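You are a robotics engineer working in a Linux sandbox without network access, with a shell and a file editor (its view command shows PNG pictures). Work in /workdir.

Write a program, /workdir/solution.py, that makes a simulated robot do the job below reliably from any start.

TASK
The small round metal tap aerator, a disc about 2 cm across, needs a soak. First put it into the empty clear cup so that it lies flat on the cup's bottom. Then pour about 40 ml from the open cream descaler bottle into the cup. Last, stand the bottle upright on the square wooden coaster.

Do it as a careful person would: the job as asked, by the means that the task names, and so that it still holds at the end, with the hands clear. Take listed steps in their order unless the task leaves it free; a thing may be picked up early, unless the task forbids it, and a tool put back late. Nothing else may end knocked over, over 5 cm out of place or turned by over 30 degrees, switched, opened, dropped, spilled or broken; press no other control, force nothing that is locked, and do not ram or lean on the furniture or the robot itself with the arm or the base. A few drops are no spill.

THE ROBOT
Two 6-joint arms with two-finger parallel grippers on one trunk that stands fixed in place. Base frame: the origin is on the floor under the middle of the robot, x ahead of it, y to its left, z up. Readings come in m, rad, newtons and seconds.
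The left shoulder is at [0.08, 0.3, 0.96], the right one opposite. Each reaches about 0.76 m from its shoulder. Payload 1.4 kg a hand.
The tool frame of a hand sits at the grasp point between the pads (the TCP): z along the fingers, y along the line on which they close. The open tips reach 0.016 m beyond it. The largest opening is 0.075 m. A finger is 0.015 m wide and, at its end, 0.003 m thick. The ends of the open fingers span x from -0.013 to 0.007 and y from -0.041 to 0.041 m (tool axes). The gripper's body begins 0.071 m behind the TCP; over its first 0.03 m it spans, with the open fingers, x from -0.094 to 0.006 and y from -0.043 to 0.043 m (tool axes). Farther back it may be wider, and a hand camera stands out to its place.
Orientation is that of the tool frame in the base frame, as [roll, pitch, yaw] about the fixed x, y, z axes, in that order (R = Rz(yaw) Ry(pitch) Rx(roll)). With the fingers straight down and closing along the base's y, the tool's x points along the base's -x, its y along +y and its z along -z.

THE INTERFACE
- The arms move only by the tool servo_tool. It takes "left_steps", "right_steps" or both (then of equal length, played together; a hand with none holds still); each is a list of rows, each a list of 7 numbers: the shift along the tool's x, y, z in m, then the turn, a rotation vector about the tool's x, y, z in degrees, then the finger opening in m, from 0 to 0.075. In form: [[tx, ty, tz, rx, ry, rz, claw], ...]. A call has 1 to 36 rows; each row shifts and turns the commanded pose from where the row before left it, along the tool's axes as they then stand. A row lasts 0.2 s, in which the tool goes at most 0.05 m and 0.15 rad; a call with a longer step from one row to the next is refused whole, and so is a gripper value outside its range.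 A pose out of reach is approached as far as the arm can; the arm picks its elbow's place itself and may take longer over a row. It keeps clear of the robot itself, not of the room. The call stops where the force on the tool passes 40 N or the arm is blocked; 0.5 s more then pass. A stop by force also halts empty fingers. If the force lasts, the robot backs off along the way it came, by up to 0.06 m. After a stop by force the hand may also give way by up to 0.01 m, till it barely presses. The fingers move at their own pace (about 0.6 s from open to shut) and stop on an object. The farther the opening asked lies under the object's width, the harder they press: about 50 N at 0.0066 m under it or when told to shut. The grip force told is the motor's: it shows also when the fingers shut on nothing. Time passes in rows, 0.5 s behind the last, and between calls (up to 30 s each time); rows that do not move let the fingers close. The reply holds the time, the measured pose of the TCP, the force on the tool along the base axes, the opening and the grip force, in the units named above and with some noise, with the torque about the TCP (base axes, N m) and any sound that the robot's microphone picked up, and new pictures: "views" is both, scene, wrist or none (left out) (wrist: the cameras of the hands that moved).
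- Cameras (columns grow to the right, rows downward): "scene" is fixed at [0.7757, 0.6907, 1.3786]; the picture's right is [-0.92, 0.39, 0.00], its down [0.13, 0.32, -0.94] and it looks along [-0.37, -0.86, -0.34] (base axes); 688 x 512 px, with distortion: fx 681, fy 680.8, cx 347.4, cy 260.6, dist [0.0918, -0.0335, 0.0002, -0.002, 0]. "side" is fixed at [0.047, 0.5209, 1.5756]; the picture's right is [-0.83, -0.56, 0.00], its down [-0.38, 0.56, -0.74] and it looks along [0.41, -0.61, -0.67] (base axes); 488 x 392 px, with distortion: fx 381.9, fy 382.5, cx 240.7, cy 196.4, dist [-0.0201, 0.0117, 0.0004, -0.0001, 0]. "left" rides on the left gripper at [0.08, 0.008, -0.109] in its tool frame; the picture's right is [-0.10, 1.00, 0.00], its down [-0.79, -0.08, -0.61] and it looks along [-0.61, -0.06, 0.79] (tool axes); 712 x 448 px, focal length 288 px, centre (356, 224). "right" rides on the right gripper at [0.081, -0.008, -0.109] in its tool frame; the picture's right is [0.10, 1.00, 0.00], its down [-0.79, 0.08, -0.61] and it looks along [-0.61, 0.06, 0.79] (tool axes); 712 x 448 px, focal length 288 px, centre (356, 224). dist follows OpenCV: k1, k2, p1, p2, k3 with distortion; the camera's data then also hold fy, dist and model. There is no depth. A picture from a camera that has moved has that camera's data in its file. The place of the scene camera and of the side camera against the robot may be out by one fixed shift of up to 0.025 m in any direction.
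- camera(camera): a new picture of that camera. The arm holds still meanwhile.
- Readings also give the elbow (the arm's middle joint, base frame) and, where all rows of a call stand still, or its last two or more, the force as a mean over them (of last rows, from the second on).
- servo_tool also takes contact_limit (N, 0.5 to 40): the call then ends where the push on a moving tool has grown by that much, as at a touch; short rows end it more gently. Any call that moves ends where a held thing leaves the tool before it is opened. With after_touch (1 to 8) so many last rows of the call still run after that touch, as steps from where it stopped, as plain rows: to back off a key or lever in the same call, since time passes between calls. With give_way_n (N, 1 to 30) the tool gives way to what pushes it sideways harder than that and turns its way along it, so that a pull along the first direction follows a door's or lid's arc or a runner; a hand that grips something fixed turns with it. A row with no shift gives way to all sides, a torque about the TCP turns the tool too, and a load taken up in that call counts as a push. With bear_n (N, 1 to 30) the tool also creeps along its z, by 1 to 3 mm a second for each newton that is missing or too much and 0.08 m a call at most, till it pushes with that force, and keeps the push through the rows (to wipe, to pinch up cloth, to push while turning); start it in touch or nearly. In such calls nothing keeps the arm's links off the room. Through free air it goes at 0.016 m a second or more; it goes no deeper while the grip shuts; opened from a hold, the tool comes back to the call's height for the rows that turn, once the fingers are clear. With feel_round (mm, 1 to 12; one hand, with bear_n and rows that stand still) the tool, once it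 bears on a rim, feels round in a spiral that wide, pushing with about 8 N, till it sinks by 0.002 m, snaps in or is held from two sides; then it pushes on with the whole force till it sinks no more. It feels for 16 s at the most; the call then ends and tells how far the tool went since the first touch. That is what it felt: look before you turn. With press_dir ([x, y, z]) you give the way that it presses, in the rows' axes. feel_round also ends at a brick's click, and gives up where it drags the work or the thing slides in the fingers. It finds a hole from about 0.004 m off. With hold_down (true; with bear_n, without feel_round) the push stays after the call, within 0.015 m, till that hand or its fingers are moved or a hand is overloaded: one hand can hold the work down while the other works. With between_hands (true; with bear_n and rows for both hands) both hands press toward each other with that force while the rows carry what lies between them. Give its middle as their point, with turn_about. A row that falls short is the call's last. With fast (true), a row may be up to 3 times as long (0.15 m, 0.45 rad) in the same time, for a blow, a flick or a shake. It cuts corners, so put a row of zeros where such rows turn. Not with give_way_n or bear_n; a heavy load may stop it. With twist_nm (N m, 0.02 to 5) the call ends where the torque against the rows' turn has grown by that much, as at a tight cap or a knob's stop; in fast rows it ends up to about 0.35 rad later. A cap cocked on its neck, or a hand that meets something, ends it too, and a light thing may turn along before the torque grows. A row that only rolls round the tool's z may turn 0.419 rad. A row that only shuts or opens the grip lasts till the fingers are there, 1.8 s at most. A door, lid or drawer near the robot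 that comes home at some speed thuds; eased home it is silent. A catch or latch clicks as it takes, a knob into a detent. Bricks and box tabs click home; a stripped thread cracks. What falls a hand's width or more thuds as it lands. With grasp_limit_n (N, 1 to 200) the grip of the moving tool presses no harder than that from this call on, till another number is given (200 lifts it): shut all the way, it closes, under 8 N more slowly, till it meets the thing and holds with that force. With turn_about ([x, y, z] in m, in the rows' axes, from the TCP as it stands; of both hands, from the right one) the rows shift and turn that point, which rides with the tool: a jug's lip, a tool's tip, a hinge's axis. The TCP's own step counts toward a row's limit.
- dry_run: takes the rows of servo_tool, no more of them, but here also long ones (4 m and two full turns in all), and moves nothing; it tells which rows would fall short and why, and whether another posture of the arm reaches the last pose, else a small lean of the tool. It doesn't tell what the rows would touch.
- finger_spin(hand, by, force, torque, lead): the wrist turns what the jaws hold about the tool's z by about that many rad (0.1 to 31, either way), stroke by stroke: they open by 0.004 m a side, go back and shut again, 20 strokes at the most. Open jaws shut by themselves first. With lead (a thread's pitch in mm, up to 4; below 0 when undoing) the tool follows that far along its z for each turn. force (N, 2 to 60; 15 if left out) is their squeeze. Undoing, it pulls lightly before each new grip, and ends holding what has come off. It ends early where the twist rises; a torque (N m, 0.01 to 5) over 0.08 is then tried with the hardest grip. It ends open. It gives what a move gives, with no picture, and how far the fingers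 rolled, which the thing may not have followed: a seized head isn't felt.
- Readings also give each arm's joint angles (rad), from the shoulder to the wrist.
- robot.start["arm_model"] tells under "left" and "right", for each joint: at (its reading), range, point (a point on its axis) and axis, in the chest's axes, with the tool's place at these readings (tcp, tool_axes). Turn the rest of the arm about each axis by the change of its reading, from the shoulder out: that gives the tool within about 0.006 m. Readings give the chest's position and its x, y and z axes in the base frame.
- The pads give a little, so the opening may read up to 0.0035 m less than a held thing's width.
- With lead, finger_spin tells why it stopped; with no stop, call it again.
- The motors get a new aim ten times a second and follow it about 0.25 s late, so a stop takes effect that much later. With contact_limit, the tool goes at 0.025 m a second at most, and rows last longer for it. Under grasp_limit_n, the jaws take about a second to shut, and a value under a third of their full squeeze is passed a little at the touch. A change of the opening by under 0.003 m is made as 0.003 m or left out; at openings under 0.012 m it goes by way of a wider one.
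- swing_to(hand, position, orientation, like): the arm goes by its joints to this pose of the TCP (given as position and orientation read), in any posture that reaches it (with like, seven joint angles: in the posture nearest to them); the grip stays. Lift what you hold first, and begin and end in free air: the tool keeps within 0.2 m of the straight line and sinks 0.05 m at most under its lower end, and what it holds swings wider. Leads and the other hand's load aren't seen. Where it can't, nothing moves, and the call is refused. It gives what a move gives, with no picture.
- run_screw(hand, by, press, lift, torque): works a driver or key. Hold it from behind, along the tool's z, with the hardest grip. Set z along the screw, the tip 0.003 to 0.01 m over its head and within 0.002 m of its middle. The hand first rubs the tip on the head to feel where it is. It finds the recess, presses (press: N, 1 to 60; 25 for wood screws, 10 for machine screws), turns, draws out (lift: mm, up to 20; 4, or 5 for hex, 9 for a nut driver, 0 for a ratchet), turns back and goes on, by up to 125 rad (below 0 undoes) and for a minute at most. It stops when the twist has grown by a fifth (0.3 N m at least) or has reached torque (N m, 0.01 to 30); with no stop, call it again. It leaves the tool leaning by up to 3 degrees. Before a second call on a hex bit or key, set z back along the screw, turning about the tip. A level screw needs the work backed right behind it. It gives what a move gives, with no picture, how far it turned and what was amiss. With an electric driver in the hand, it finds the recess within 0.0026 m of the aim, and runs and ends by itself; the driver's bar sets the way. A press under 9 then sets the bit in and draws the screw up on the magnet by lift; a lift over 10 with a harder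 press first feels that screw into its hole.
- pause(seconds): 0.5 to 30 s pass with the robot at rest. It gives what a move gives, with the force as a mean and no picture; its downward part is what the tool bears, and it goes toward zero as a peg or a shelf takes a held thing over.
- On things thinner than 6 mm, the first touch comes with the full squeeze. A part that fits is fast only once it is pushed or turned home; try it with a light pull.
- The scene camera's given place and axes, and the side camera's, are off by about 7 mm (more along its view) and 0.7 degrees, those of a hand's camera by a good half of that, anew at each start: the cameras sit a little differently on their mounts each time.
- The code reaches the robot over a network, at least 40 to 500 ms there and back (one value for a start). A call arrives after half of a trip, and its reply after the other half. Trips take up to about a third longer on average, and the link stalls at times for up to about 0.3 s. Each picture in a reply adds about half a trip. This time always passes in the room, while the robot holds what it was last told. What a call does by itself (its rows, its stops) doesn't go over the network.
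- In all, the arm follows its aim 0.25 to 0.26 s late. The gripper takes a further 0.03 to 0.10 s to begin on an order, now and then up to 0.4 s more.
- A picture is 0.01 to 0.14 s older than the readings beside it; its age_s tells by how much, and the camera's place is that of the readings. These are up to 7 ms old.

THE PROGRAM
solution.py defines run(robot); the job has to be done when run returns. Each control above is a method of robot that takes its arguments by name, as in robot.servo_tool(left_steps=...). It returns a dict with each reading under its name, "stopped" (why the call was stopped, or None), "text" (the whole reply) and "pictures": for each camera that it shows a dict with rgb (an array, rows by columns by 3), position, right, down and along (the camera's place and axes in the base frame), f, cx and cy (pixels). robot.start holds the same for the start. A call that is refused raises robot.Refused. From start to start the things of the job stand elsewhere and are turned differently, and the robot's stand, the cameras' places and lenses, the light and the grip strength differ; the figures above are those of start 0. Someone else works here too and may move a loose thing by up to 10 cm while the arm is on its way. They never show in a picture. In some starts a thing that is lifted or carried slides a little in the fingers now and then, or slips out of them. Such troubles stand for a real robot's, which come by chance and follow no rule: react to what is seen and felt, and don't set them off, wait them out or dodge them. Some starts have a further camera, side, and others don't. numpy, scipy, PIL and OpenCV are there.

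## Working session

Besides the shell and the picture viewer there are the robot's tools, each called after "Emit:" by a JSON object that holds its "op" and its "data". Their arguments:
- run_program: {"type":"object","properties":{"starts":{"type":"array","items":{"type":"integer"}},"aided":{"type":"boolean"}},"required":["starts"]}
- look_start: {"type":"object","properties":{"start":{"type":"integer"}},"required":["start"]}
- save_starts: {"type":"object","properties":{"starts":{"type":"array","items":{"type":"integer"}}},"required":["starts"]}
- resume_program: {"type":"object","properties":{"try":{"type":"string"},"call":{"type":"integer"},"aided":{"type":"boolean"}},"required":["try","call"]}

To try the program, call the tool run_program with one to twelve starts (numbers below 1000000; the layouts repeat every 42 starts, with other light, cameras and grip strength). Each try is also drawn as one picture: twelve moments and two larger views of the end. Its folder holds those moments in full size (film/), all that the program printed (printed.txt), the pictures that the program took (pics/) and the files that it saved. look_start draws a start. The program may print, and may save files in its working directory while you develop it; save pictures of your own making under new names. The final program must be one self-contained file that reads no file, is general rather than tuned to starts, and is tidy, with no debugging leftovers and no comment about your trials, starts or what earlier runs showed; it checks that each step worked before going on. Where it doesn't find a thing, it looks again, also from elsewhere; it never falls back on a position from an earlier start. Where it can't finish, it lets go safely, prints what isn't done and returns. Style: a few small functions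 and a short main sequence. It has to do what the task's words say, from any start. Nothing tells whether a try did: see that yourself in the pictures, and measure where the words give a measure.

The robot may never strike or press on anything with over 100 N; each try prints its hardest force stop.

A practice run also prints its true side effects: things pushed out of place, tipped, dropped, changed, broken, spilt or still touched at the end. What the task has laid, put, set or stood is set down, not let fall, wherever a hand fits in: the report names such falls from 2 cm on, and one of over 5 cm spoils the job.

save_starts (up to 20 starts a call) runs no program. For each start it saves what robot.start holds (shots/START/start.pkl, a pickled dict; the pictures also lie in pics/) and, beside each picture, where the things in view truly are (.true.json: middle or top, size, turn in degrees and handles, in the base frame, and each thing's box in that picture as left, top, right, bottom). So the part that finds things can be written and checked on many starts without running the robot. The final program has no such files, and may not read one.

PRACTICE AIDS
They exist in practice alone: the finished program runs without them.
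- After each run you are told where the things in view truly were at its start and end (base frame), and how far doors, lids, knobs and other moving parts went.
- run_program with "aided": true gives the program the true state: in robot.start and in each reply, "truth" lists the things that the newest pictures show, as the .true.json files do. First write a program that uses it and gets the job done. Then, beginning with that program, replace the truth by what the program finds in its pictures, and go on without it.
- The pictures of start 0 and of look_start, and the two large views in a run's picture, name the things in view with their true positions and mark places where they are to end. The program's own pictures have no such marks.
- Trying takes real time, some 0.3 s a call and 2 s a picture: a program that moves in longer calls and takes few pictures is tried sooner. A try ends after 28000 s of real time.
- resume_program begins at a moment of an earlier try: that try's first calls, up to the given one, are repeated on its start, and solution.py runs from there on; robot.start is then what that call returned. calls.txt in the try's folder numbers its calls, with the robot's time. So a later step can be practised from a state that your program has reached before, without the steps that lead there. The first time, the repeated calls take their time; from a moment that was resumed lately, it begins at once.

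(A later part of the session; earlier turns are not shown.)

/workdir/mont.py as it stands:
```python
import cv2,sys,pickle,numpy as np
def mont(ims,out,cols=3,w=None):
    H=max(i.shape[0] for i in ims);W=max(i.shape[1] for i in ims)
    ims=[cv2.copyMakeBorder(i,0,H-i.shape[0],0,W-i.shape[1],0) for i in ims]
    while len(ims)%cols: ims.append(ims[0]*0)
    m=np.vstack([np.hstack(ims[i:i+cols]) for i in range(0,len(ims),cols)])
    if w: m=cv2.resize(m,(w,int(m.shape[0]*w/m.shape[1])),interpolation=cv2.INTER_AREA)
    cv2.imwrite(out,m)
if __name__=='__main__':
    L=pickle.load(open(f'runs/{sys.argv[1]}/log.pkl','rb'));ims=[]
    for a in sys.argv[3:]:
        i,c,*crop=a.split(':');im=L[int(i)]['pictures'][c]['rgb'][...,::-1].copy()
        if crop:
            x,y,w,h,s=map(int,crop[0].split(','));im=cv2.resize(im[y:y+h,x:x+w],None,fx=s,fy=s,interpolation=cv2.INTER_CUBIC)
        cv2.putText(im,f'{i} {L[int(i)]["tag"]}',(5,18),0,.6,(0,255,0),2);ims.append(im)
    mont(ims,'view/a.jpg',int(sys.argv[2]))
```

```bash
cd /workdir && cat src/c_vis.py src/d_arm.py
```

```text
# ---------------------------------------------------------------- seeing

# Round things by their profile (radius, height).
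PROFILES = {'aerator': [(0.0107, 0), (0.0107, 0.012)], 'cup': [(0.0233, 0.002), (0.0285, 0.06)],
            'bottle': [(0.026, 0), (0.03, 0.006), (0.03, 0.09), (0.018, 0.115), (0.018, 0.13)],
            'below bottle': [(0.03, -0.02), (0.03, 0)], 'cap': [(0.02, 0), (0.02, 0.02)],
            'sprayer': [(0.056, 0), (0.062, 0.01), (0.062, 0.13), (0.03, 0.17)]}
# The outline of a finger as its hand's camera sees it, in tool axes, with y counted from the pad.
FINGER_EDGE = np.array([[-43.5, 0, -40], [-3.5, 0, 15], [6.5, 1, 15.5], [6.5, 6.8, -11], [6.5, 21.5, -50]]) / 1000


class View:
    """A picture together with its camera."""

    def __init__(self, picture):
        self.axes = np.array([picture[key] for key in ('right', 'down', 'along')])
        self.eye = np.array(picture['position'])
        self.focal = np.array([picture['f'], picture.get('fy', picture['f'])])
        self.centre = np.array([picture['cx'], picture['cy']]) - 0.5
        self.lens = picture.get('dist', np.zeros(4))[:4]
        self.light = np.log(picture['rgb'].astype(np.float32) + 20)
        self.free = np.ones(self.light.shape[:2], np.float32)
        self.cache = {}

    def project(self, points):
        local = (points - self.eye) @ self.axes.T
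        x, y = np.moveaxis(local[..., :2] / local[..., 2:].clip(1e-3), -1, 0)
        if np.any(self.lens):
            k1, k2, p1, p2 = self.lens
            r = np.minimum(x * x + y * y, 1)
            k = 1 + k1 * r + k2 * r * r
            x, y = x * k + 2 * p1 * x * y + p2 * (r + 2 * x * x), y * k + p1 * (r + 2 * y * y) + 2 * p2 * x * y
        return (np.stack([x, y], -1) * self.focal + self.centre).clip(-9000, 9000).astype(np.float32)

    def hide(self, pixels):
        """Leave out the part of the picture that these pixels span."""
        hull = cv2.convexHull(pixels.astype(np.int32))
        cv2.fillPoly(self.free, [hull], 0)
        cv2.polylines(self.free, [hull], True, 0, 5)

    def slopes(self, blur):
        """The gradients of brightness and of greyness, which tells most things from the orange wood."""
        if blur not in self.cache:
            tones = np.dstack([self.light.mean(2), 2 * (self.light[..., 2] - self.light[..., 0])])
            self.cache[blur] = np.dstack([ndimage.gaussian_filter(tones, (blur, blur, 0), order) * blur * 40
                                          for order in ((0, 1, 0), (1, 0, 0))])
        return self.cache[blur]

    def edges(self, pixels, blur):
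        """For each piece of some polylines: the gradients across and along it, and whether it is in sight."""
        step, middle = np.diff(pixels, axis=1), (pixels[:, 1:] + pixels[:, :-1]) / 2
        length = np.linalg.norm(step, axis=-1, keepdims=True)
        x, y = np.split(step / (length + 1e-6), 2, -1)
        dx, dy = np.split(sample(self.slopes(blur), middle), 2, -1)
        return dx * y - dy * x, dx * x + dy * y, sample(self.free, middle) * np.minimum(length[..., 0], 1)


def sample(image, pixels):
    return np.concatenate([cv2.remap(image, part, None, cv2.INTER_LINEAR)
                           for part in np.array_split(pixels, len(pixels) // 30000 + 1)])


def subdivide(line, pieces):
    line = np.asarray(line)
    along = np.r_[0, np.linalg.norm(np.diff(line, axis=0), axis=1).cumsum()]
    return np.stack([np.interp(np.linspace(0, along[-1], pieces + 1), along, values) for values in line.T], -1)


def outline(name, eye):
    """A thing's outline in its own axes, seen from eye: side, foot, side, and the edge of its top."""
    if name == 'coaster':
        rim = subdivide([[1, 1, 1], [-1, 1, 1], [-1, -1, 1], [1, -1, 1], [1, 1, 1]], 40)
        facing = (eye[:, None] * rim * (abs(rim) > 0.999))[..., :2].max(-1) > 0.045
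        return np.concatenate([rim - UP * facing[..., None], rim + 0 * eye[:, None]], 1) * [0.045, 0.045, 0.012]
    profile = np.array(PROFILES[name])
    r, z = subdivide(profile, int(np.clip(profile[-1, 1] * 200, 4, 20))).T
    far = np.hypot(eye[:, :1], eye[:, 1:2])
    edge = np.arccos(np.clip((r + np.gradient(r, z) * (eye[:, 2:] - z)) / far, -1, 1))
    arc = np.linspace(-1, 1, 13)[1:]
    back = np.where((eye[:, 2:] > z[-1]) | (name == 'cup'), np.pi + (np.pi - edge[:, -1:]) * arc, -edge[:, -1:] * arc)
    angle = np.hstack([-edge[:, ::-1], edge[:, :1] * arc, edge[:, 1:], back, edge[:, -1:] * arc])
    r, z = (np.r_[v[::-1], [v[0]] * 12, v[1:], [v[-1]] * 24] for v in (r, z))
    return r[:, None] * heading(angle + np.arctan2(eye[:, 1:2], eye[:, :1])) + z[:, None] * UP


def drawn(view, name, T, pieces=None):
    """The pixels of a thing's outline for each of these poses."""
    line = outline(name, ((view.eye - T[:, None, :3, 3]) @ T[:, :3, :3])[:, 0])
    if pieces:
        line = line[:, np.linspace(0, line.shape[1] - 1, pieces + 1).round().astype(int)]
    return view.project(carried(T, line))


def strength(across, along, seen):
    """How well edges in the picture follow some polylines."""
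    each = np.log1p((across ** 2).sum(-1)) - np.log1p((along ** 2).sum(-1))
    return (each * seen).sum(1) / (seen.sum(1) + 0.15 * seen.shape[1])


def climb(score, start, steps, rounds=7):
    """Search on ever finer grids about start, along the given steps, for the best score."""
    grid = np.array(list(product(*[[0, -1, 1] if len(steps) > 3 else [0, -1, 1, -2, 2]] * len(steps)))) @ steps
    for scale in 0.7 ** np.arange(rounds):
        tries = start + scale * grid
        scores = score(tries)
        start = tries[scores.argmax()]
    return start, scores.max()


def camera_offset(shots):
    """How far a hand's camera sits from where it is said to, in its own axes, by the look of the open fingers."""
    def score(offsets, blur):
        total = 0
        for (view, T), flip in product(shots, (1, -1)):
            edge = carried(T, (subdivide(FINGER_EDGE, 60) + [0, OPEN / 2, 0]) * [1, flip, 1])
            across, along, _ = view.edges(view.project(edge - (offsets @ view.axes)[:, None]), blur)
            total += strength(across, along, np.ones(across.shape[:2]))
        return total / len(shots) / 2

    grid = np.array(list(product(*[np.arange(-0.011, 0.012, 0.001)] * 2, np.arange(-0.012, 0.013, 0.002))))
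    return climb(lambda offsets: score(offsets, 1), grid[score(grid, 2).argmax()], 0.0005 * np.eye(3))


def likeness(view, name, T, blur):
    """How well the picture shows a thing at each of these poses."""
    across, along, seen = view.edges(drawn(view, name, T), blur)
    if name != 'bottle':
        return strength(across, along, seen)
    # The label's dark band has edges like the foot, but the foot is greyer than what is below and the sides end there.
    across[:, 20:32] *= across[:, 20:32, 1:] > 0
    below = drawn(view, 'below bottle', T)
    return strength(across, along, seen) - sum(strength(*view.edges(side, blur)).clip(0) / 4
                                               for side in (below[:, :5], below[:, 16:21]))


def fit(view, name, guess, reach):
    """The pose at which a close view shows the thing, within about reach along guess's axes, and how clearly."""
    radius, height = ROOM[name][0][0], ROOM[name][-1][2]
    middle = guess[:3, 3] + height / 2 * guess[:3, 2]

    def poses(changes):
        R = guess[:3, :3] @ turn(changes[..., 3:] * [1, 1, 0]) @ about(UP, changes[..., 5])
        return pose(middle + changes[..., :3] - height / 2 * R[..., 2], R)

    def doubt(changes):
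        return ((changes[:, :3] @ guess[:3, :3] / reach) ** 2).sum(1) / 2 + 4 * (changes[:, 3:5] ** 2).sum(1)

    def score(changes, blur=1):
        return likeness(view, name, poses(changes), blur) - doubt(changes)

    ray = middle - view.eye
    distance, across = np.linalg.norm(ray), np.cross(ray, guess[:3, 2])
    shifts = np.array([3, 3, 1.5 * distance / radius]) * distance / view.focal[0]
    steps = np.diag([0, 0, 0, 0.12, 0.12, 0.16])
    steps[:3, :3] = [shift * v / np.linalg.norm(v) for shift, v in zip(shifts, (across, np.cross(across, ray), ray))]
    spans, spin = [np.arange(-n, n + 1) for n in np.max(reach) // shifts + 1], [5] * (name == 'coaster')
    tries = np.array(list(product(*spans, [0], [0], range(10 if spin else 1)))) @ steps
    tries = tries[doubt(tries) < 0.8]
    starts = tries[score(tries, 2).argsort()[-6:]]
    best = max((climb(score, start, steps[[0, 1, 2] + spin] / 3, 4) for start in starts), key=lambda found: found[1])
    change, clearness = climb(score, best[0], steps[[0, 1, 2, 3, 4] + spin] / 3, 9)
    return poses(change), clearness + doubt(change[None])[0]


class Gauge:
    """Follows the rising level in the cup from a camera at rest: the surface is an ellipse greener than the cup was."""

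    def __init__(self, view, cup, level):
        self.heights = np.arange(level, 0.045, 0.0005)
        eye = (view.eye - cup[:3, 3]) @ cup[:3, :3]
        arc = np.arctan2(eye[1], eye[0]) + np.linspace(-1.25, 1.25, 40)
        z = self.heights[:, None, None]
        rings, outward = inner_radius(z) * heading(np.r_[arc, arc + np.pi]) + z * UP, np.repeat([-UP, UP], 40, 0)
        self.inside, self.outside = (carried(cup, rings + offset * outward) for offset in (-0.0005, 0.0025))
        self.earlier = [self.contrast(view)]
        self.belief = 100 * (level - self.heights)

    def contrast(self, view):
        green = cv2.GaussianBlur(view.light[..., 1] - view.light[..., 0], (0, 0), 0.8)
        return sample(green, view.project(self.inside)) - sample(green, view.project(self.outside))

    def level(self, view):
        """The likeliest level, given this picture and that the level only rises, a little at a time."""
        contrast = self.contrast(view)
        evidence = np.tanh((contrast - self.earlier[0]) / 0.02).mean(1)
        evidence[:8] = np.r_[0.22, evidence[1:8].clip(max=0.26)]  # a wet floor looks much like a low level
        rise = self.heights[:, None] - self.heights
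        self.belief = evidence + (0.6 * self.belief - (rise / np.where(rise > 0, 0.016, 0.003)) ** 2).max(1)
        if self.belief.argmax() == 0:
            self.earlier = self.earlier[-2:] + [contrast]
        return self.heights[self.belief.argmax()]


def inner_radius(height):
    return 0.0235 + height / 12


def millilitres(level):
    return max(level - CUP_FLOOR, 0) * np.pi * inner_radius((level + CUP_FLOOR) / 2) ** 2 * 1e6


# ---------------------------------------------------------------- one arm

DROOP = 0.006  # the hands hang about this much lower than they are read


class Arm:
    """Moves a hand by poses, and looks through its camera."""

    def __init__(self, robot, side):
        self.robot, self.side, self.name = robot, side, 'left' if side > 0 else 'right'
        self.read(robot.start)
        self.command, self.bias, self.opening = self.pose, np.zeros(3), OPEN
        self.camera_offset = np.zeros(3)
        self.holding = self.grip = None

    def read(self, reply):
        self.pose = pose(reply[self.name + '_position'],
                         Rotation.from_euler('xyz', reply[self.name + '_orientation']).as_matrix())
        self.width, self.clock = reply[self.name + '_gripper_width'], reply['t']

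    def load(self):
        return load_balls(self.holding, self.grip) if self.holding else []

    def within_reach(self, T):
        return moved(T, -1.1 * max(posture(T, self.side)[1] - 0.5152, 0) * heading(bearing(self.side, T[:3, 3])))

    def follow(self, poses, step=0.03, swing=0.12, still=0, **options):
        """Send the hand through these poses in straight lines."""
        rows = []
        for goal in (self.within_reach(moved(T, self.bias)) for T in poses):
            change = np.linalg.inv(self.command) @ goal
            count = max(np.linalg.norm(change[:3, 3]) / step, np.linalg.norm(rotation_vector(change[:3, :3])) / swing)
            for T in between(self.command, goal, int(count) + 1):
                change, self.command = np.linalg.inv(self.command) @ T, T
                rows.append([*change[:3, 3].tolist(), *np.degrees(rotation_vector(change[:3, :3])).tolist(), self.opening])
        rows += [[0] * 6 + [self.opening]] * still
        for first in range(0, len(rows), 36):
            reply = self.robot.servo_tool(**{self.name + '_steps': rows[first:first + 36]}, **options)
            self.read(reply)
            missed = np.linalg.norm((self.command - self.pose)[:3, 3])
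            if reply['stopped'] or 'out of reach' in reply['text']:
                self.command = self.pose
            if self.holding and self.width < 0.012:
                self.holding = None
                raise Setback(f'something slipped out of the {self.name} hand')
            if reply['stopped'] or 'out of reach' in reply['text'] and missed > 0.045:
                raise Setback(f"the {self.name} hand was held up: {reply['stopped'] or 'out of reach'}")

    def settle(self, T, tolerance=0.0025, step=0.02):
        """Go to a pose, and make up for the soft joints until it is read there."""
        self.follow([T], step)
        for _ in range(4):
            error = (T - self.pose)[:3, 3]
            if np.linalg.norm(error * [1, 1, 0.7]) < tolerance:
                break
            self.bias = (self.bias + 0.8 * error).clip(-0.035, 0.035)
            self.follow([T])

    def travel(self, goal, posts):
        """Go to a pose by a way that keeps clear of the posts."""
        if self.holding != 'bottle':
            self.bias = DROOP * UP
        pace = (0.015, 0.06) if self.holding else ()
        self.follow(plan_way(self.pose, goal, self.side, posts, self.width, self.load()), *pace)

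    def swing_to(self, T):
        self.read(self.robot.swing_to(hand=self.name, position=T[:3, 3].tolist(),
                                      orientation=Rotation.from_matrix(T[:3, :3]).as_euler('xyz').tolist()))
        self.command, self.bias = T, np.zeros(3)

    def set_fingers(self, opening, **options):
        self.opening = opening
        self.follow([], still=5, **options)

    def touch_down(self, T):
        """Sink from above the pose T until the hand or its load rests on something."""
        goal, stalled = moved(T, 0.012 * UP), 0
        self.follow([goal], 0.01)
        while stalled < 3 + max((self.pose - T)[2, 3] - 0.008, 0) / 0.005:
            height, goal = self.pose[2, 3], moved(goal, -0.003 * UP)
            if height < T[2, 3] - 0.025:
                raise Setback('there is nothing to stand on')
            self.bias[:2] += 0.5 * (T - self.pose)[:2, 3] * (stalled == 0)
            self.follow([goal], still=1)
            stalled = stalled + 1 if height - self.pose[2, 3] < 0.0008 else 0
        self.bias[2] -= (self.pose - goal)[2, 3]

    def look(self, past_load=False):
        """A picture from the hand's camera, with the fingers left out, and the bottle too if asked."""
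        view = View(self.robot.camera(camera=self.name)['pictures'][self.name])
        view.eye = view.eye + self.camera_offset @ view.axes
        finger = np.vstack([FINGER_EDGE, [[0.0065, 0.025, -0.07], [-0.09, 0, -0.06]]]) + [0, self.width / 2, 0]
        for corners in (finger, finger * [1, -1, 1], list(product([0.008, -0.09], [-0.05, 0.05], [-0.062, -0.1]))):
            view.hide(view.project(carried(self.pose, np.array(corners))))
        if past_load and self.holding:
            view.hide(drawn(view, self.holding, (self.pose @ self.grip)[None])[0])
        return view
```

```bash
cd /workdir && cat src/e_find.py src/f_job.py
```

```text
# ---------------------------------------------------------------- finding things on the bench

CELL = 0.005
GRID = np.stack(np.meshgrid(np.arange(0.33, 0.9, CELL), np.arange(-0.66, 0.44, CELL), [BENCH], indexing='ij'), -1)[:, :, 0]
SPINS = {'coaster': rad(np.arange(0, 90, 11.25)), 'pad': rad(np.arange(0, 180, 15))}
SQUARE = subdivide([[1, 1, 1], [-1, 1, 1], [-1, -1, 1], [1, -1, 1], [1, 1, 1]], 24) * [0.045, 0.045, 0.012]
TONES = np.float32([[1, 1, 1], [-8, 0, 8], [-8, -5, 8], [8, -13, 5]])  # bright, grey, grey for its brightness, red
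# How much each cue speaks for a thing.
LOOKS = {'aerator': [-14, 8, 3, 3, 1, 2, 2, -2, 7, 2, 3, -9, -6, 5],
         'cup': [-9, 11, 7, -3, 0, 4, 1, -11, -1, 7, -6, -2, 0, 1],
         'bottle': [-23, 14, 9, 0, 2, 1, -3, 3, -1, 2, 1, 2, 1, 10],
         'coaster': [-23, 6, 1, 2, -4, 4, 4, -3, 4, -4, -5, 2, 5, 5, 9, 10],
         'sprayer': [-23, 17, 2, 10, 3, 7, 2, -7, -1, -1, 6, 7, 3, -6],
         'cap': [-14, 5, 8, 2, -3, 5, 6, 3, -4, 2, 1, -1, -4, 2]}
SURE = 7.5  # the votes that a thing needs
CLEAR = {'aerator': 1.3, 'cup': 0.7, 'bottle': 0.9, 'coaster': 0.5}


def tones(view):
    """The picture in tones, and how much each pixel looks like the bench's wood."""
    image, bench = cv2.GaussianBlur(view.light, (0, 0), 0.8) @ TONES.T, view.project(GRID[16:90:2, 54:194:2])
    wood = np.median(sample(image, bench)[sample(view.free, bench) > 0.9], 0)
    return image, np.exp(-(((image - wood) / np.float32([2, 2, 1.5, 0.5])) ** 2).sum(-1) / 2)


def dark_line(view, T, start, end, flanks):
    """For each pose, how clearly a dark line runs from start to end between lighter flanks, on any side of a square."""
    lines = np.linspace(start, end, 6) + np.array([*flanks, *np.outer([-0.2, 0, 0.2], np.subtract(*flanks))])[:, None]
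    points = carried(pose(0 * UP, about(UP, rad([0, 90, 180, 270]))), lines.reshape(-1, 3)).reshape(-1, 3)
    light = sample(view.light[..., 1], view.project(carried(T, points))).reshape(-1, 4, 5, 6)
    return np.tanh((light[:, :, :2].min(2) - light[:, :, 2:].min(2)) / 0.2).mean(2).max(1)


def cues(view, name, spin):
    """Cells where a thing might stand, with cues: edges, contrast, and how plain and wooden it is in and about it."""
    T = pose(GRID.reshape(-1, 3), about(UP, spin))
    pixels = view.project(carried(T, SQUARE)) if name == 'coaster' else drawn(view, name, T, 24)
    across, along, seen = view.edges(pixels, 1.3 if view.focal[0] < 450 else 2.2)
    edge = np.tanh((np.log1p((across ** 2).sum(-1)) - np.log1p((along ** 2).sum(-1))) / 1.5) * seen
    cells = np.flatnonzero(edge.mean(1) >= min(edge.mean(1).max(), 0.2))
    edge, pixels, T, (image, wood) = edge[cells], pixels[cells], T[cells], tones(view)
    rings = [pixels + part * (pixels - pixels.mean(1, keepdims=True)) for part in (-0.4, 0.4)]
    inner, outer = (sample(image, ring) for ring in rings)
    contrast = np.tanh(inner - outer) * (sample(view.free, rings[0]) * sample(view.free, rings[1]))[..., None]
    columns = [np.ones(len(T)), edge.mean(1), edge.reshape(-1, 4, 6).mean(2).min(1), contrast.mean(1),
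               abs(contrast[..., :3]).mean(1), *(np.tanh(ring.std(1).mean(1)) for ring in (inner, outer)),
               *(sample(wood, ring).mean(1) for ring in rings)]
    if name == 'coaster':  # it has a dark split and dark sides
        columns += [dark_line(view, T, [0.012, 0, 0.012], [0.04, 0, 0.012], [[0, 0.007, 0], [0, -0.007, 0]]),
                    dark_line(view, T, [0.045, -0.04, 0.006], [0.045, 0.04, 0.006], [[-0.01, 0, 0.006], [0.01, 0, -0.006]])]
    return cells, np.column_stack(columns)


def evidence(view, name, spin):
    """For each cell of the bench, how much this view speaks for the thing standing there."""
    if name == 'pad':  # a red oblong
        red = ((view.light @ np.float32([1, -2, 1]) - 0.15) / 0.25).clip(0, 1) * view.free
        size = (abs((GRID[:29, :29] - GRID[14, 14]) @ about(UP, spin))[..., :2] - [0.04, 0.025]).max(-1)
        kernel = sum(sign * part / part.sum() for sign, part in ((1, size < 0), (-1, abs(size - 0.015) < 0.01)))
        return 8 * cv2.filter2D(sample(red, view.project(GRID + 0.015 * UP)), -1, kernel).clip(0)
    cells, found = cues(view, name, spin)
    scores = np.zeros(GRID.shape[:2], np.float32)
    scores.flat[cells] = (found @ LOOKS[name] + 4).clip(0, 8)
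    return scores


def votes(view, name):
    """A view's evidence for each spin and cell, spread because the view may be a few centimetres out."""
    slack = -(np.arange(-14, 15) * CELL / 0.018) ** 2 / 2
    scores = np.array([evidence(view, name, spin) for spin in SPINS.get(name, [0])])
    return ndimage.grey_dilation(ndimage.grey_dilation(scores, structure=slack[None, :, None]), structure=slack[None, None])


def find_things(views, names):
    """The feet of those of the named things that the views agree on; the clearest take their places first."""
    for view, name in product(views, names):
        if name not in view.cache:
            view.cache[name] = votes(view, name)
    totals, places = {name: sum(view.cache[name] for view in views) for name in names}, {}
    while totals and max(total.max() for total in totals.values()) > SURE:
        name = max(totals, key=lambda name: totals[name].max())
        spin, row, column = np.unravel_index(totals[name].argmax(), totals.pop(name).shape)
        places[name] = foot = GRID[row, column]
        if name == 'pad':
            places['pad'], places['pad end'] = (foot + end * heading(SPINS[name][spin]) for end in (-0.018, 0.018))
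        for other, total in totals.items():
            if {name, other} not in ({'aerator', 'cup'}, {'bottle', 'coaster'}):
                total[:, np.linalg.norm(GRID - foot, axis=-1) < ROOM[name][0][0] + ROOM[other][0][0] - 0.02] = 0
    return places


# ---------------------------------------------------------------- handling things

WIDE = (0.04, 0.04, 0.03)  # how far a thing may seem to be from where another camera placed it


class Job:
    """What is known of the bench, and how far the work has come."""

    def __init__(self, robot):
        self.robot = robot
        self.arms = {side: Arm(robot, side) for side in (1, -1)}
        self.places = {}
        self.soaking = False
        self.level = CUP_FLOOR

    def other_arm(self, arm):
        other = self.arms[-arm.side]
        return as_posts(*bulk(other.pose, other.side, OPEN, other.load()))

    def posts(self, arm, *without):
        return np.vstack([obstacles(self.places, *without), self.other_arm(arm)])


def lookout(side, steep=False):
    """A pose high over the bench's edge from which the hand's camera sees the bench, aslant or from above."""
    x, y, z, yaw, tilt, roll = (0.406, 0.103, 1.232, 10.4, 49.7, 161) if steep else (0.331, 0.244, 1.158, -23.7, 33.5, -15)
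    return pose([x, y * side, z], aim(rad(yaw * side), rad(tilt)) @ about(UP, rad(roll * side)))


def get_ready(job):
    """Raise the hands, drawing them back first if they hang in front of the bench."""
    for arm in job.arms.values():
        (_, y, z), R = arm.pose[:3, 3], arm.pose[:3, :3]
        arm.follow([pose([0.25, y, height], R) for height in (z, 0.98) if z < 0.98] + [lookout(arm.side)])


def survey(job):
    """Look over the bench with the empty hands' cameras and the fixed ones, and place the things on it."""
    views = []
    for arm in job.arms.values():
        if not arm.holding:
            arm.swing_to(lookout(arm.side, steep=True))
            shots = [(arm.look(), arm.pose)]
            arm.swing_to(lookout(arm.side))
            shots.append((arm.look(), arm.pose))
            arm.camera_offset = arm.camera_offset + camera_offset(shots)[0]
            views += [view for view, _ in shots]
    views += [View(job.robot.camera(camera=name)['pictures'][name]) for name in ('scene', 'side')
              if name in job.robot.start['pictures']]
    absent = [arm.holding for arm in job.arms.values()] + ['aerator'] * job.soaking
    job.places = find_things(views, [name for name in ROOM if name not in absent])


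def sight(job, arm, name, foot, reach=WIDE):
    """The pose of a thing near foot as this hand's camera shows it; raises Setback if it isn't there."""
    seen, clearness = fit(arm.look(past_load=True), name, pose(foot, np.eye(3)), reach)
    if clearness < CLEAR[name]:
        raise Setback(f'the {name} is not where it was')
    job.places[name] = np.r_[seen[:2, 3], job.places[name][2]]
    return seen


def go_home(job, arm):
    """Take the hand out of the way; a bottle in it is kept upright."""
    if arm.holding == 'bottle':
        arm.travel(pose([0.36, 0.24 * arm.side, 1.03], np.eye(3)) @ np.linalg.inv(arm.grip), job.posts(arm))
    else:
        arm.travel(lookout(arm.side), job.posts(arm))
    if not arm.holding:
        arm.set_fingers(OPEN)


def withdraw(job):
    """Break off whatever the hands were doing, and clear the view of the bench."""
    for arm in sorted(job.arms.values(), key=lambda arm: not arm.holding):
        if arm.holding == 'bottle':
            axis = (arm.pose @ arm.grip)[:3, 2]
            upright = turn(np.cross(axis, UP) / np.sinc(np.arccos(axis[2]) / np.pi)) @ arm.pose[:3, :3]
            arm.follow([pose(arm.pose[:3, 3] + 0.04 * UP, upright)], 0.01, 0.08)
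        elif not arm.holding and arm.pose[2, 3] < BENCH + 0.15:
            arm.set_fingers(min(arm.width + 0.025, OPEN))
            arm.bias = DROOP * UP
            arm.follow([backed_off(arm.pose)], 0.015)
    for arm in sorted(job.arms.values(), key=lambda arm: bool(arm.holding)):
        go_home(job, arm)


def take(job, name, hold, plan):
    """Home in on a thing with the hand's camera, grip it and lift it."""
    arm, foot = job.arms[plan.side], job.places[name]
    T = moved(plan.take, -foot)
    way = np.arctan2(T[1, 2], T[0, 2])
    first = backed_off(T) if name == 'aerator' else pose(0.11 * UP - 0.08 * heading(way), aim(way, rad(48)))
    arm.set_fingers(hold.opening)
    arm.travel(arm.within_reach(moved(first, foot)), job.posts(arm))
    foot = sight(job, arm, name, foot + DROOP * UP)[:3, 3]
    if name == 'bottle':
        arm.follow([backed_off(moved(T, foot))])
    arm.settle(backed_off(moved(T, foot), 0.03 if name == 'aerator' else 0.05))
    seen = sight(job, arm, name, foot, 0.012)
    if name == 'aerator':
        arm.touch_down(moved(T, seen[:3, 3]))
        seen = sight(job, arm, name, seen[:3, 3], 0.008)
    else:
        arm.settle(moved(T, seen[:3, 3]), 0.004, 0.01)
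    arm.set_fingers(0, grasp_limit_n=hold.squeeze)
    if abs(arm.width - hold.width) > 0.005:
        raise Setback(f'the fingers missed the {name}')
    arm.holding, arm.grip = name, grip_on(seen, arm.pose)
    arm.grip[1, 3] = 0
    del job.places[name]
    arm.settle(moved(arm.pose, 0.03 * UP - 0.015 * heading(bearing(arm.side, foot))), 0.008, 0.008)


def check_grip(arm):
    """See how the bottle now sits in the fingers."""
    seen, clearness = fit(arm.look(), 'bottle', arm.pose @ arm.grip, (0.012, 0.005, 0.02))
    if clearness < CLEAR['bottle']:
        raise Setback('the bottle has shifted in the fingers')
    arm.grip = grip_on(seen, arm.pose)


def let_go(arm, opening):
    arm.holding = None
    arm.set_fingers(opening)


def set_down(job, arm, goal, *without):
    """Carry the held thing to goal, lower it until it stands, let go and back off."""
    name = arm.holding
    arm.travel(moved(plan_setting(job.places, arm.side, name, arm.grip, goal, *without).put, 0.04 * UP),
               job.posts(arm, *without))
    if name == 'bottle':
        check_grip(arm)
    arm.touch_down(moved(plan_setting(job.places, arm.side, name, arm.grip, goal, *without).put, DROOP * UP))
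    foot = (arm.pose @ arm.grip)[:3, 3]
    job.places[name] = np.r_[foot[:2], goal[2]]
    let_go(arm, min(arm.width + 0.025, OPEN))
    arm.bias = DROOP * UP + (arm.bias * [1, 1, 0])
    arm.follow([backed_off(arm.pose)], 0.015)
    sight(job, arm, name, foot, 0.02)
    go_home(job, arm)


def put_aside(job, arm, stage):
    """Stand the held thing on a free spot that suits both this hand and the stage that comes next."""
    def trouble(spot):
        setting = plan_setting(job.places, arm.side, arm.holding, arm.grip, spot).risk
        return setting ** 3 + min(stage({**job.places, arm.holding: spot}).risk, 1.5) ** 3 if setting < 1 else 9 + setting

    set_down(job, arm, min(free_spots(job.places, arm.holding), key=trouble))


def holder(job, name, can_go_on, stage):
    """The arm that holds the named thing and can go on with it, if any; whatever else is held is put aside."""
    for arm in job.arms.values():
        if arm.holding == name and can_go_on(arm):
            return arm
        if arm.holding:
            put_aside(job, arm, stage)


def prepare(job, *stages):
    """The plan for the first of these stages, after moving aside or nearer what makes it hard."""
    for _ in range(3):
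        plan = stages[0](job.places)
        relay = plan_relay(job.places, stages) if plan.risk > 0.85 else None
        if relay is None:
            break
        name, spot, carry = relay
        take(job, name, RELAY[name], carry)
        set_down(job, job.arms[carry.side], spot)
    plan = stages[0](job.places)
    if plan.risk > 1.25:
        raise Setback('there is no clear way to do it')
    return plan


# ---------------------------------------------------------------- the job

def put_aerator_in_cup(job):
    holder(job, None, lambda arm: False, plan_insertion)
    plan = prepare(job, plan_insertion, plan_pouring)
    arm, R = job.arms[plan.side], plan.put[:3, :3]
    take(job, 'aerator', PINCH, plan)
    height = np.interp(-R[2, 2], [0.35, 0.7], [0.062, 0.056])
    T = pose(height * UP - R @ (arm.grip @ [0, 0, 0.006, 1])[:3], R)
    near = 0.025 * UP - 0.03 * heading(bearing(arm.side, job.places['cup']))
    arm.travel(moved(T, job.places['cup'] + near + 0.01 * UP), job.posts(arm))
    cup = sight(job, arm, 'cup', job.places['cup'] + DROOP * UP)
    arm.settle(moved(T, target_in(cup[:3, 3], arm.side) + near * [0.3, 0.3, 0.7]))
    cup = sight(job, arm, 'cup', cup[:3, 3], 0.012)
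    arm.settle(moved(T, target_in(cup[:3, 3] + 0.06 * (cup[:3, 2] - UP), arm.side)), 0.003, 0.006)
    let_go(arm, arm.width + 0.008)
    arm.follow([moved(arm.pose, near * [0.3, 0.3, 1]), moved(arm.pose, near * [2, 2, 1.2])], 0.01)
    if fit(arm.look(), 'aerator', moved(cup, CUP_FLOOR * UP), (0.025, 0.025, 0.008))[1] < CLEAR['aerator']:
        raise Setback('the aerator is not seen to lie flat in the cup')
    job.soaking = True
    go_home(job, arm)


def dose(job, arm, watcher, tipped):
    """Tip the bottle bit by bit while the other hand's camera reads the level in the cup."""
    view = watcher.look()
    cup, clearness = fit(view, 'cup', pose(job.places['cup'] + DROOP * UP, np.eye(3)), WIDE)
    if clearness < CLEAR['cup']:
        raise Setback('the cup cannot be seen well')
    gauge, tip = Gauge(view, cup, job.level), 60
    while millilitres(job.level) < DOSE - 4:
        start = job.level
        while millilitres(job.level) < DOSE - 3:
            clock = arm.clock
            arm.follow([tipped(tip)], swing=0.03)
            arm.bias += 0.3 * (tipped(tip) - arm.pose)[:3, 3]
            job.level = gauge.level(watcher.look())
            tip += min(arm.clock - clock, 1.5) * (0.3 if job.level > start else 1 if tip > 66 else 2)
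            if tip > 100:
                raise Setback('the bottle is empty')
        arm.follow([tipped(tip - 12)], swing=0.07, still=8)
        job.level, tip = gauge.level(watcher.look()), tip - 4
    arm.follow([tipped(55)], swing=0.06)


def pour_descaler(job):
    if millilitres(job.level) >= DOSE - 4:
        return
    arm = holder(job, 'bottle', lambda arm: pours(job.places, arm.side, arm.grip)[0].risk < 0.85, plan_pouring)
    if arm is None:
        plan = prepare(job, plan_pouring)
        arm = job.arms[plan.side]
        take(job, 'bottle', BODY, plan)
    check_grip(arm)
    pour, watch = plan_watched_pour(job.places, arm.side, arm.grip)
    cup, watcher = job.places['cup'] + DROOP * UP, job.arms[watch.side]

    def tipped(tip):
        return pour_poses(target_in(cup, arm.side), arm.grip, pour.yaw, pour.swing, np.array(tip))

    arm.travel(tipped(0), job.posts(arm))
    arm.follow([tipped(15)], 0.01, 0.06)
    arm.settle(tipped(30), 0.006, 0.01)
    check_grip(arm)
    seen = sight(job, arm, 'cup', cup)
    cup = seen[:3, 3] + 0.06 * (seen[:3, 2] - UP)
    arm.follow([tipped(42)], 0.01, 0.06)
    arm.settle(tipped(55), 0.004, 0.01)
    watcher.set_fingers(0)
    watcher.travel(watch.put, job.posts(watcher))
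    job.robot.pause(seconds=2)
    dose(job, arm, watcher, tipped)
    go_home(job, watcher)
    arm.follow([tipped(tip) for tip in (42, 30, 15, 0)], 0.01, 0.06)


def stand_bottle_on_coaster(job):
    def top():
        return job.places['coaster'] + 0.012 * UP

    arm = holder(job, 'bottle', lambda arm: plan_setting(job.places, arm.side, 'bottle', arm.grip, top(),
                                                         'coaster').risk < 0.9, plan_standing)
    if arm is None:
        plan = prepare(job, plan_standing)
        arm = job.arms[plan.side]
        take(job, 'bottle', BODY, plan)
    arm.travel(plan_watch(job.places, arm.side, 'coaster', job.other_arm(arm), arm.load()).put, job.posts(arm))
    sight(job, arm, 'coaster', job.places['coaster'] + DROOP * UP)
    set_down(job, arm, top(), 'coaster')


def run(robot):
    job = Job(robot)
    steps = [put_aerator_in_cup, pour_descaler, stand_bottle_on_coaster]
    for attempt in range(6):
        try:
            withdraw(job) if attempt else get_ready(job)
            survey(job)
            while steps:
                steps[0](job)
                steps.pop(0)
            return
        except (Setback, robot.Refused) as setback:
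            print('Starting over from here:', setback)
    print('Not done:', ', '.join(step.__name__.replace('_', ' ') for step in steps))
```

```bash
cd /workdir && cat src/z_dbg.py lib.py ed.py summ.py
```

```text
# ================= development only: logging =================
import pickle, traceback
np.set_printoptions(suppress=True, precision=4, linewidth=200)
KEY={'aerator':'tap aerator','cup':'dosing cup','bottle':'descaler bottle','coaster':'split wooden coaster','pad':'paint pad','sprayer':'pressure sprayer','cap':'descaler cap'}
LOG=[];TRUTH={};STATE={'n':0,'t':0};_OUT=open('out.txt','w')
def say(*a): _OUT.write('%3d %5.1f '%(STATE['n'],STATE['t'])+' '.join(map(str,a))+'\n');_OUT.flush()
def mm(v): return (np.asarray(v)*1e3).round(1)
class Spy:
    def __init__(s,r): s.r=r;s.start=r.start;s.Refused=r.Refused;s.note(r.start)
    def note(s,r):
        STATE['t']=r.get('t',STATE['t'])
        for t in r.get('truth',[]):
            for k,n in KEY.items():
                if t['name']==n: TRUTH[k]=t
        for l in r.get('text','').split('\n'):
            if any(w in l for w in('sound','reach','stopped','heard')): say('TEXT',l[:200])
    def __getattr__(s,name):
        def call(**k):
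            STATE['n']+=1;r=getattr(s.r,name)(**k);s.note(r);return r
        return call
def tfoot(k):
    t=TRUTH.get(k);return None if t is None else np.r_[t['centre'][:2],t['foot_top_z'][0]]
_vi=View.__init__
def vi(s,p):
    _vi(s,p);s.pic=p;s.truth=dict(TRUTH);s.n=STATE['n']
View.__init__=vi
def pack(v): return dict(pic=v.pic,eye=v.eye,free=cv2.imencode('.png',(v.free*255).astype(np.uint8))[1],truth=v.truth,n=v.n)
_fit=fit
def fit(view,name,guess,reach):
    T,c=_fit(view,name,guess,reach);LOG.append(dict(kind='fit',view=pack(view),name=name,guess=guess,reach=reach,T=T,c=c,arms={s:a.pose for s,a in JOB.arms.items()}))
    f=tfoot(name);say('fit#%d'%(len(LOG)-1),name,'%.2f'%c,'moved',mm((T-guess)[:3,3]),'lean',np.degrees(T[:2,2]).round(1),'' if f is None else 'vs truth %s tilt %s'%(mm(T[:3,3]-f),TRUTH[name]['tilt']))
    return T,c
_level=Gauge.level
def level(s,view):
    l=_level(s,view);LOG.append(dict(kind='level',view=pack(view),level=l));b=TRUTH.get('bottle',{})
    say('level#%d %.1f mm %.1f ml'%(len(LOG)-1,l*1e3,millilitres(l)),b.get('tilt'),b.get('centre'));return l
Gauge.level=level
def wrap(obj,name,fmt):
    f=getattr(obj,name) if obj else globals()[name]
    def g(*a,**k):
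        n=STATE['n'];r=f(*a,**k);say(name,'(%d calls)'%(STATE['n']-n),fmt(r,*a,**k));return r
    setattr(obj,name,g) if obj else globals().__setitem__(name,g)
def yt(T): return None if T is None else '%s %d/%d'%(T[:3,3].round(3),np.degrees(np.arctan2(T[1,2],T[0,2])),np.degrees(np.arccos(-T[2,2])))
wrap(Arm,'settle',lambda r,s,T,*a:'%s err %s bias %s'%(s.name,mm((s.pose-T)[:3,3]),mm(s.bias)))
wrap(Arm,'touch_down',lambda r,s,T:'%s err %s bias %s'%(s.name,mm((s.pose-T)[:3,3]),mm(s.bias)))
wrap(Arm,'travel',lambda r,s,T,p:'%s to %s err %s'%(s.name,yt(T),mm((s.pose-T)[:3,3])))
wrap(Arm,'set_fingers',lambda r,s,o,**k:'%s %.3f -> %.4f'%(s.name,o,s.width))
wrap(None,'prepare',lambda p,*a:'risk %.2f side %d take %s put %s'%(p.risk,p.side,yt(p.take),yt(p.put)))
wrap(None,'plan_relay',lambda r,*a:r and (r[0],r[1],r[2].risk,r[2].side))
wrap(None,'plan_watched_pour',lambda r,*a:'%.2f yaw %d swing %d watch %.2f %s'%(r[0].risk,np.degrees(r[0].yaw),np.degrees(r[0].swing),r[1].risk,yt(r[1].put)))
wrap(None,'take',lambda r,j,n,h,p:'%s grip %s'%(n,mm(j.arms[p.side].grip[:3,3])))
wrap(None,'check_grip',lambda r,a:'grip %s %s'%(mm(a.grip[:3,3]),np.degrees(np.arctan2(a.grip[1:3,2],-a.grip[0,2])).round(1)))
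wrap(None,'camera_offset',lambda r,*a:(mm(r[0]),round(r[1],2)))
_find=globals().get('find_things')
def find_things(views,*a):
    LOG.append(dict(kind='survey',views=[pack(v) for v in views],truth=dict(TRUTH)))
    if _find is None:
        P={k:np.r_[t['centre'][:2],BENCH] for k,t in TRUTH.items() if k in a[0]};d=.018*heading(rad(TRUTH['pad']['yaw']));P['pad end']=P['pad']+d;P['pad']=P['pad']-d;return P
    P=_find(views,*a);LOG[-1]['places']=dict(P);say('survey#%d'%(len(LOG)-1),{k:tuple(map(float,(p[:2].round(3) if k not in TRUTH else mm((p-tfoot(k))[:2])))) for k,p in P.items()});return P
_ji=Job.__init__
def ji(s,r):
    global JOB;_ji(s,r);JOB=s
Job.__init__=ji
_pr=print
def print(*a): say('PRINT',*a);_pr(*a)
_run=run
def run(robot):
    try: _run(Spy(robot))
    except Exception: say(traceback.format_exc());print(traceback.format_exc().split('\n')[-2])
    finally: pickle.dump(LOG,open('log.pkl','wb'))
exec(''.join(open(f'/workdir/src/{n}.py').read() for n in('a_geo','b_plan','c_vis','e_find')))
import pickle,sys,time,glob,os
from mont import mont
np.set_printoptions(suppress=True,precision=4,linewidth=200)
KEY={'aerator':'tap aerator','cup':'dosing cup','bottle':'descaler bottle','coaster':'split wooden coaster','pad':'paint pad','sprayer':'pressure sprayer','cap':'descaler cap'}
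def TT(r,h): return pose(np.array(r[h+'_position']),Rotation.from_euler('xyz',r[h+'_orientation']).as_matrix())
def rgb(v): return np.clip(np.exp(v.light)-20+.5,0,255).astype(np.uint8)[...,::-1].copy()
def crop(v,lines,size=300,pad=.35,cols=((0,255,0),(255,0,0),(0,0,255)),text=''):
    uv=np.concatenate(lines);lo,hi=uv.min(0),uv.max(0);c=(lo+hi)/2;w=max((hi-lo).max()*(1+2*pad),30);s=size/w
    M=np.float32([[s,0,size/2-s*c[0]],[0,s,size/2-s*c[1]]]);im=cv2.warpAffine(rgb(v),M,(size,size),flags=cv2.INTER_CUBIC)
    for l,col in zip(lines,list(cols)*9):
        for p in l@M[:,:2].T+M[:,2]: cv2.circle(im,(int(p[0]*16),int(p[1]*16)),14,col,-1,cv2.LINE_AA,4)
    cv2.putText(im,text,(3,14),0,.45,(0,0,0),3);cv2.putText(im,text,(3,14),0,.45,(255,255,255),1);return im
def unpack(p):
    v=View(p['pic']);v.eye=p['eye'];v.free=(cv2.imdecode(p['free'],0)/255).astype(np.float32);v.truth=p['truth'];return v
def load(run): return pickle.load(open(glob.glob('/workdir/runs/%s/log.pkl'%(run.replace('s','_start') if 's' in run else run+'*'))[0],'rb'))
def sub(f,a,b):
    f='/workdir/src/'+f;s=open(f).read();assert s.count(a)==1,(f,a,s.count(a));open(f,'w').write(s.replace(a,b))
def span(f,a,b,new):
    f='/workdir/src/'+f;s=open(f).read();i=s.index(a);j=s.index(b,i+1) if b else len(s);open(f,'w').write(s[:i]+new+s[j:])
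import pickle,json,glob,os,sys
import numpy as np
def truth(s):
    T={}
    for f in glob.glob(f'shots/{s}/pics/*.true.json'):
        for t in json.load(open(f))['things']:
            T.setdefault(t['name'],t)
    return T
if __name__=='__main__':
  for s in sorted(int(x) for x in os.listdir('shots')):
    d=pickle.load(open(f'shots/{s}/start.pkl','rb'))
    T=truth(s)
    print(s,list(d['pictures']),d['pictures']['scene']['position'],d['pictures']['scene']['rgb'].shape,d['pictures']['scene']['f'],d['left_position'],d['chest position'])
    for n,t in T.items():
        if any(k in n for k in('aerator','cup','descaler','coaster')):
            print('    ',n,t['centre'],t.get('size'),t.get('yaw'),t.get('foot_top_z'))
    print('     other:',[(n,t['centre'][:2]) for n,t in T.items() if 'size' in t and not any(k in n for k in('aerator','cup','descaler','coaster'))])
```

```bash
cd /workdir && cat t13.py t33.py && ls runs && cat runs/014_start4/out.txt | cut -c1-170 | head -70
```

```text
from lib import *
# usage: t13.py run:idx,idx ... [z]  (z = zoomed crops)
zoom='z' in sys.argv;ims=[]
for a in sys.argv[1:]:
  if a=='z':continue
  run,_,ix=a.partition(':');L=load(run)
  for i in ([int(x) for x in ix.split(',')] if ix[:1].isdigit() else [i for i,e in enumerate(L) if e['kind']=='fit' and ix in e['name']]):
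    e=L[i];v=unpack(e['view']);txt='%s #%d %s %.2f'%(run[-4:],i,e['name'],e['c'])
    if zoom: ims.append(crop(v,[drawn(v,e['name'],e['T'][None])[0]],size=270,pad=.6 if e['name']=='aerator' else .25,text=txt));continue
    im=rgb(v);im[v.free<.5]=im[v.free<.5]*.7+np.array([40,0,0])
    for T,c in((e['guess'],(255,80,0)),(e['T'],(0,255,0))):
        for p in drawn(v,e['name'],T[None])[0]: cv2.circle(im,(int(p[0]*16),int(p[1]*16)),18,c,-1,cv2.LINE_AA,4)
    cv2.putText(im,txt,(3,14),0,.5,(255,255,255),1);ims.append(im)
mont(ims,'view/a.jpg',6 if zoom else 2 if len(ims)<7 else 3)
from lib import *
import lib
src=open('src/c_vis.py').read();exec(src[src.index('def fit('):src.index('class Gauge')].replace('4 * (changes[:, 3:5]','.3 * (changes[:, 3:5]'),lib.__dict__)
ims=[]
for run,ix in(('014s8',(8,10,13)),('014s5',(7,8))):
  L=load(run)
  for i in ix:
    e=L[i];v=unpack(e['view']);t=v.truth['bottle'];f=np.r_[t['centre'][:2],.9];best=None
    for a in(-12,-6,0):
        g=pose(f+[0,0,.04],about([0,1,0],rad(a)));T,c=lib.fit(v,'bottle',g,.04)
        if best is None or c>best[1]: best=T,c
    T,c=best;print(run,i,t['size'],'%.2f'%c,((T[:3,3]-f)*1e3).round(),np.degrees(T[:2,2]).round(1),v.eye.round(3),v.axes[2].round(2))
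    im=rgb(v)
    for k,t in v.truth.items():
        if k in PROFILES or k=='coaster':
            for p in drawn(v,k,pose(np.r_[t['centre'][:2],.9],about(UP,rad(t['yaw'])))[None])[0]: cv2.circle(im,(int(p[0]*16),int(p[1]*16)),18,(255,0,0),-1,cv2.LINE_AA,4)
    for p in drawn(v,'bottle',T[None])[0]: cv2.circle(im,(int(p[0]*16),int(p[1]*16)),18,(0,255,0),-1,cv2.LINE_AA,4)
    ims.append(im)
mont([ims[1],ims[3]],'view/a.jpg',2)
003_start0
004_start0
005_start0
006_start0
007_start11
007_start20
008_start0
009_start0
010_start16
011_start0
012_start1
013_start1
013_start11
013_start13
013_start2
013_start3
013_start4
014_start11
014_start16
014_start2
014_start4
014_start5
014_start8
015_start4
015_start8
  6   9.8 camera_offset (0 calls) (array([1.2, 1.8, 6.8]), np.float32(2.14))
 10  13.9 camera_offset (0 calls) (array([-4.9,  5. , -5.5]), np.float32(2.21))
 12  13.9 prepare (0 calls) risk 0.07 side 1 take [0.653 0.209 0.919] -1/42 put [0.459 0.115 0.966] -24/44
 13  17.1 set_fingers (1 calls) left 0.045 -> 0.0450
 14  20.6 travel (1 calls) left to [0.606 0.21  0.971] -1/42 err [-1.5  2.1  7. ]
 15  20.6 fit#1 aerator 3.00 moved [ 0.1  0.6 -9.1] lean [ 0.9 -2. ] vs truth [ 0.1  0.6 -3.1] tilt 0
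 17  23.2 settle (2 calls) left err [-0.3 -0.4  2.2] bias [ 3.  -0.2 -0.5]
 18  23.2 fit#2 aerator 3.08 moved [ 3.   1.  -1.1] lean [ 0.1 -1.8] vs truth [ 3.1  1.6 -4.1] tilt 0
 28  34.3 touch_down (10 calls) left err [ 0.6 -0.1 -1.4] bias [ -0.1   0.9 -14.1]
 29  34.3 fit#3 aerator 2.73 moved [ 1.8 -1.7 -1.3] lean [ 0.4 -1.7] vs truth [ 4.9 -0.  -5.4] tilt 0
 30  38.0 set_fingers (1 calls) left 0.000 -> 0.0209
 32  40.5 settle (2 calls) left err [-2.5  0.8 -9.5] bias [-1.6  0.7  4.4]
 32  40.5 take (20 calls) aerator grip [ 8.4  0.  17.6]
 33  45.2 travel (1 calls) left to [0.431 0.128 1.003] -24/44 err [1.  1.2 3.2]
 34  45.2 fit#4 cup 1.27 moved [ 4.1  5.8 -8.8] lean [ 0.  -2.2] vs truth [ 4.1  5.8 -2.8] tilt 0
 36  48.0 settle (2 calls) left err [-0.9  0.2  1.9] bias [ 3.1 -0.5  2.6]
 37  48.0 fit#5 cup 1.30 moved [ 3.3 -3.4 -2. ] lean [ 0.4 -1.1] vs truth [ 7.4  2.4 -4.9] tilt 0
 40  51.7 settle (3 calls) left err [ 0.   0.5 -0.5] bias [ 0.9 -1.6 -4.2]
 41  53.6 set_fingers (1 calls) left 0.029 -> 0.0290
 43  56.0 fit#6 aerator 2.75 moved [ 0.6  2.3 -0.1] lean [ 0.6 -1.1] vs truth [ 3.9  3.7 -4.9] tilt 0
 44  59.2 travel (1 calls) left to [0.331 0.244 1.158] -23/33 err [0.  0.9 4.4]
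 45  61.2 set_fingers (1 calls) left 0.075 -> 0.0747
 45  61.2 prepare (0 calls) risk 0.62 side -1 take [ 0.734 -0.043  0.975] 20/74 put [ 0.473 -0.073  0.987] 28/74
 46  63.0 set_fingers (1 calls) right 0.075 -> 0.0751
 47  66.7 travel (1 calls) right to [ 0.643 -0.078  1.01 ] 20/48 err [-3.8  0.7  3.1]
 48  66.7 fit#7 bottle 1.76 moved [ -0.6 -30.3 -20.9] lean [ 3.5 -0.7] vs truth [ -0.6 -30.3 -14.9] tilt 0
 52  71.6 settle (3 calls) right err [0.1 0.4 0.4] bias [ 0.1 -0.7 -9.2]
 53  71.6 fit#8 bottle 0.61 moved [ 2.8 -2.  -3.3] lean [0. 0.] vs truth [  2.2 -32.3 -18.2] tilt 0
 53  71.6 PRINT Starting over from here: the bottle is not where it was
 54  73.6 set_fingers (1 calls) right 0.075 -> 0.0751
 56  76.8 travel (1 calls) left to [0.331 0.244 1.158] -23/33 err [-0.5  0.   6. ]
 57  78.5 set_fingers (1 calls) left 0.075 -> 0.0747
 58  82.9 travel (1 calls) right to [ 0.331 -0.244  1.158] 23/33 err [0.5 2.  2.1]
 59  84.6 set_fingers (1 calls) right 0.075 -> 0.0751
 63  87.9 camera_offset (0 calls) (array([  0.2,   1.3, -10.2]), np.float32(1.67))
 67  91.9 camera_offset (0 calls) (array([ 0.4, -1.3, 10.2]), np.float32(0.98))
 69  91.9 prepare (0 calls) risk 0.62 side -1 take [ 0.734 -0.043  0.975] 20/74 put [ 0.473 -0.073  0.987] 28/74
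 70  94.8 set_fingers (1 calls) right 0.075 -> 0.0751
 71  98.5 travel (1 calls) right to [ 0.643 -0.078  1.01 ] 20/48 err [-5.6 -2.6  6.2]
 72  98.5 fit#10 bottle 1.62 moved [ -4.  -23.4 -22.2] lean [ 0.9 -2.4] vs truth [ -4.  -23.4 -16.2] tilt 0
 76 103.2 settle (3 calls) right err [0.2 0.2 2.7] bias [ 1.2 -2.1 -7.1]
 77 103.2 fit#11 bottle 0.85 moved [ 9.9 -3.5 -2.3] lean [-2.6 -1.3] vs truth [  5.9 -26.9 -18.5] tilt 0
 77 103.2 PRINT Starting over from here: the bottle is not where it was
 78 105.3 set_fingers (1 calls) right 0.075 -> 0.0751
 80 108.5 travel (1 calls) left to [0.331 0.244 1.158] -23/33 err [0.2 0.4 6.3]
 81 110.2 set_fingers (1 calls) left 0.075 -> 0.0747
 82 114.3 travel (1 calls) right to [ 0.331 -0.244  1.158] 23/33 err [ 3.9 -0.4  2.7]
 83 116.0 set_fingers (1 calls) right 0.075 -> 0.0751
 87 119.3 camera_offset (0 calls) (array([-0.1, -0.4,  9.7]), np.float32(1.74))
 91 123.2 camera_offset (0 calls) (array([  0.1,   0.8, -13.1]), np.float32(2.28))
 93 123.2 prepare (0 calls) risk 0.62 side -1 take [ 0.734 -0.043  0.975] 20/74 put [ 0.473 -0.073  0.987] 28/74
 94 126.0 set_fingers (1 calls) right 0.075 -> 0.0751
 95 129.8 travel (1 calls) right to [ 0.643 -0.078  1.01 ] 20/48 err [-6.7 -2.4  1.8]
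 96 129.8 fit#13 bottle 1.83 moved [ -1.4 -32.6 -19. ] lean [3. 0.] vs truth [ -1.4 -32.6 -13. ] tilt 0
100 134.4 settle (3 calls) right err [0.5 0.1 1.7] bias [ 1.8 -2.6 -8.6]
101 134.4 fit#14 bottle 0.99 moved [-0.4 -1.3 -3.6] lean [ 1.9 -2. ] vs truth [ -1.8 -33.9 -16.6] tilt 0
102 136.7 settle (1 calls) right err [ 0.1 -1.6  4. ] bias [ 1.8 -2.6 -8.6]
103 140.4 set_fingers (1 calls) right 0.000 -> 0.0000
103 140.4 PRINT Starting over from here: the fingers missed the bottle
104 142.2 set_fingers (1 calls) right 0.025 -> 0.0250
106 145.5 travel (1 calls) left to [0.331 0.244 1.158] -23/33 err [0.  0.2 5.4]
107 147.1 set_fingers (1 calls) left 0.075 -> 0.0747
108 151.1 travel (1 calls) right to [ 0.331 -0.244  1.158] 23/33 err [-0.1  0.5  4.5]
109 153.5 set_fingers (1 calls) right 0.075 -> 0.0751
113 156.8 camera_offset (0 calls) (array([  0.1,   0.4, -10.3]), np.float32(1.39))
117 160.7 camera_offset (0 calls) (array([0. , 0. , 7.6]), np.float32(1.56))
119 160.7 plan_relay (0 calls) ('bottle', array([ 0.72, -0.06,  0.9 ]), np.float64(0.3359011829926283), -1)
120 165.5 set_fingers (1 calls) right 0.065 -> 0.0650
121 169.2 travel (1 calls) right to [ 0.648 -0.091  1.01 ] 19/48 err [-6.6  0.2  1.2]
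122 169.2 fit#16 bottle 1.68 moved [ -0.8 -15.7 -21.9] lean [2.6 0.1] vs truth [ -0.8 -15.7 -15.9] tilt 0
```

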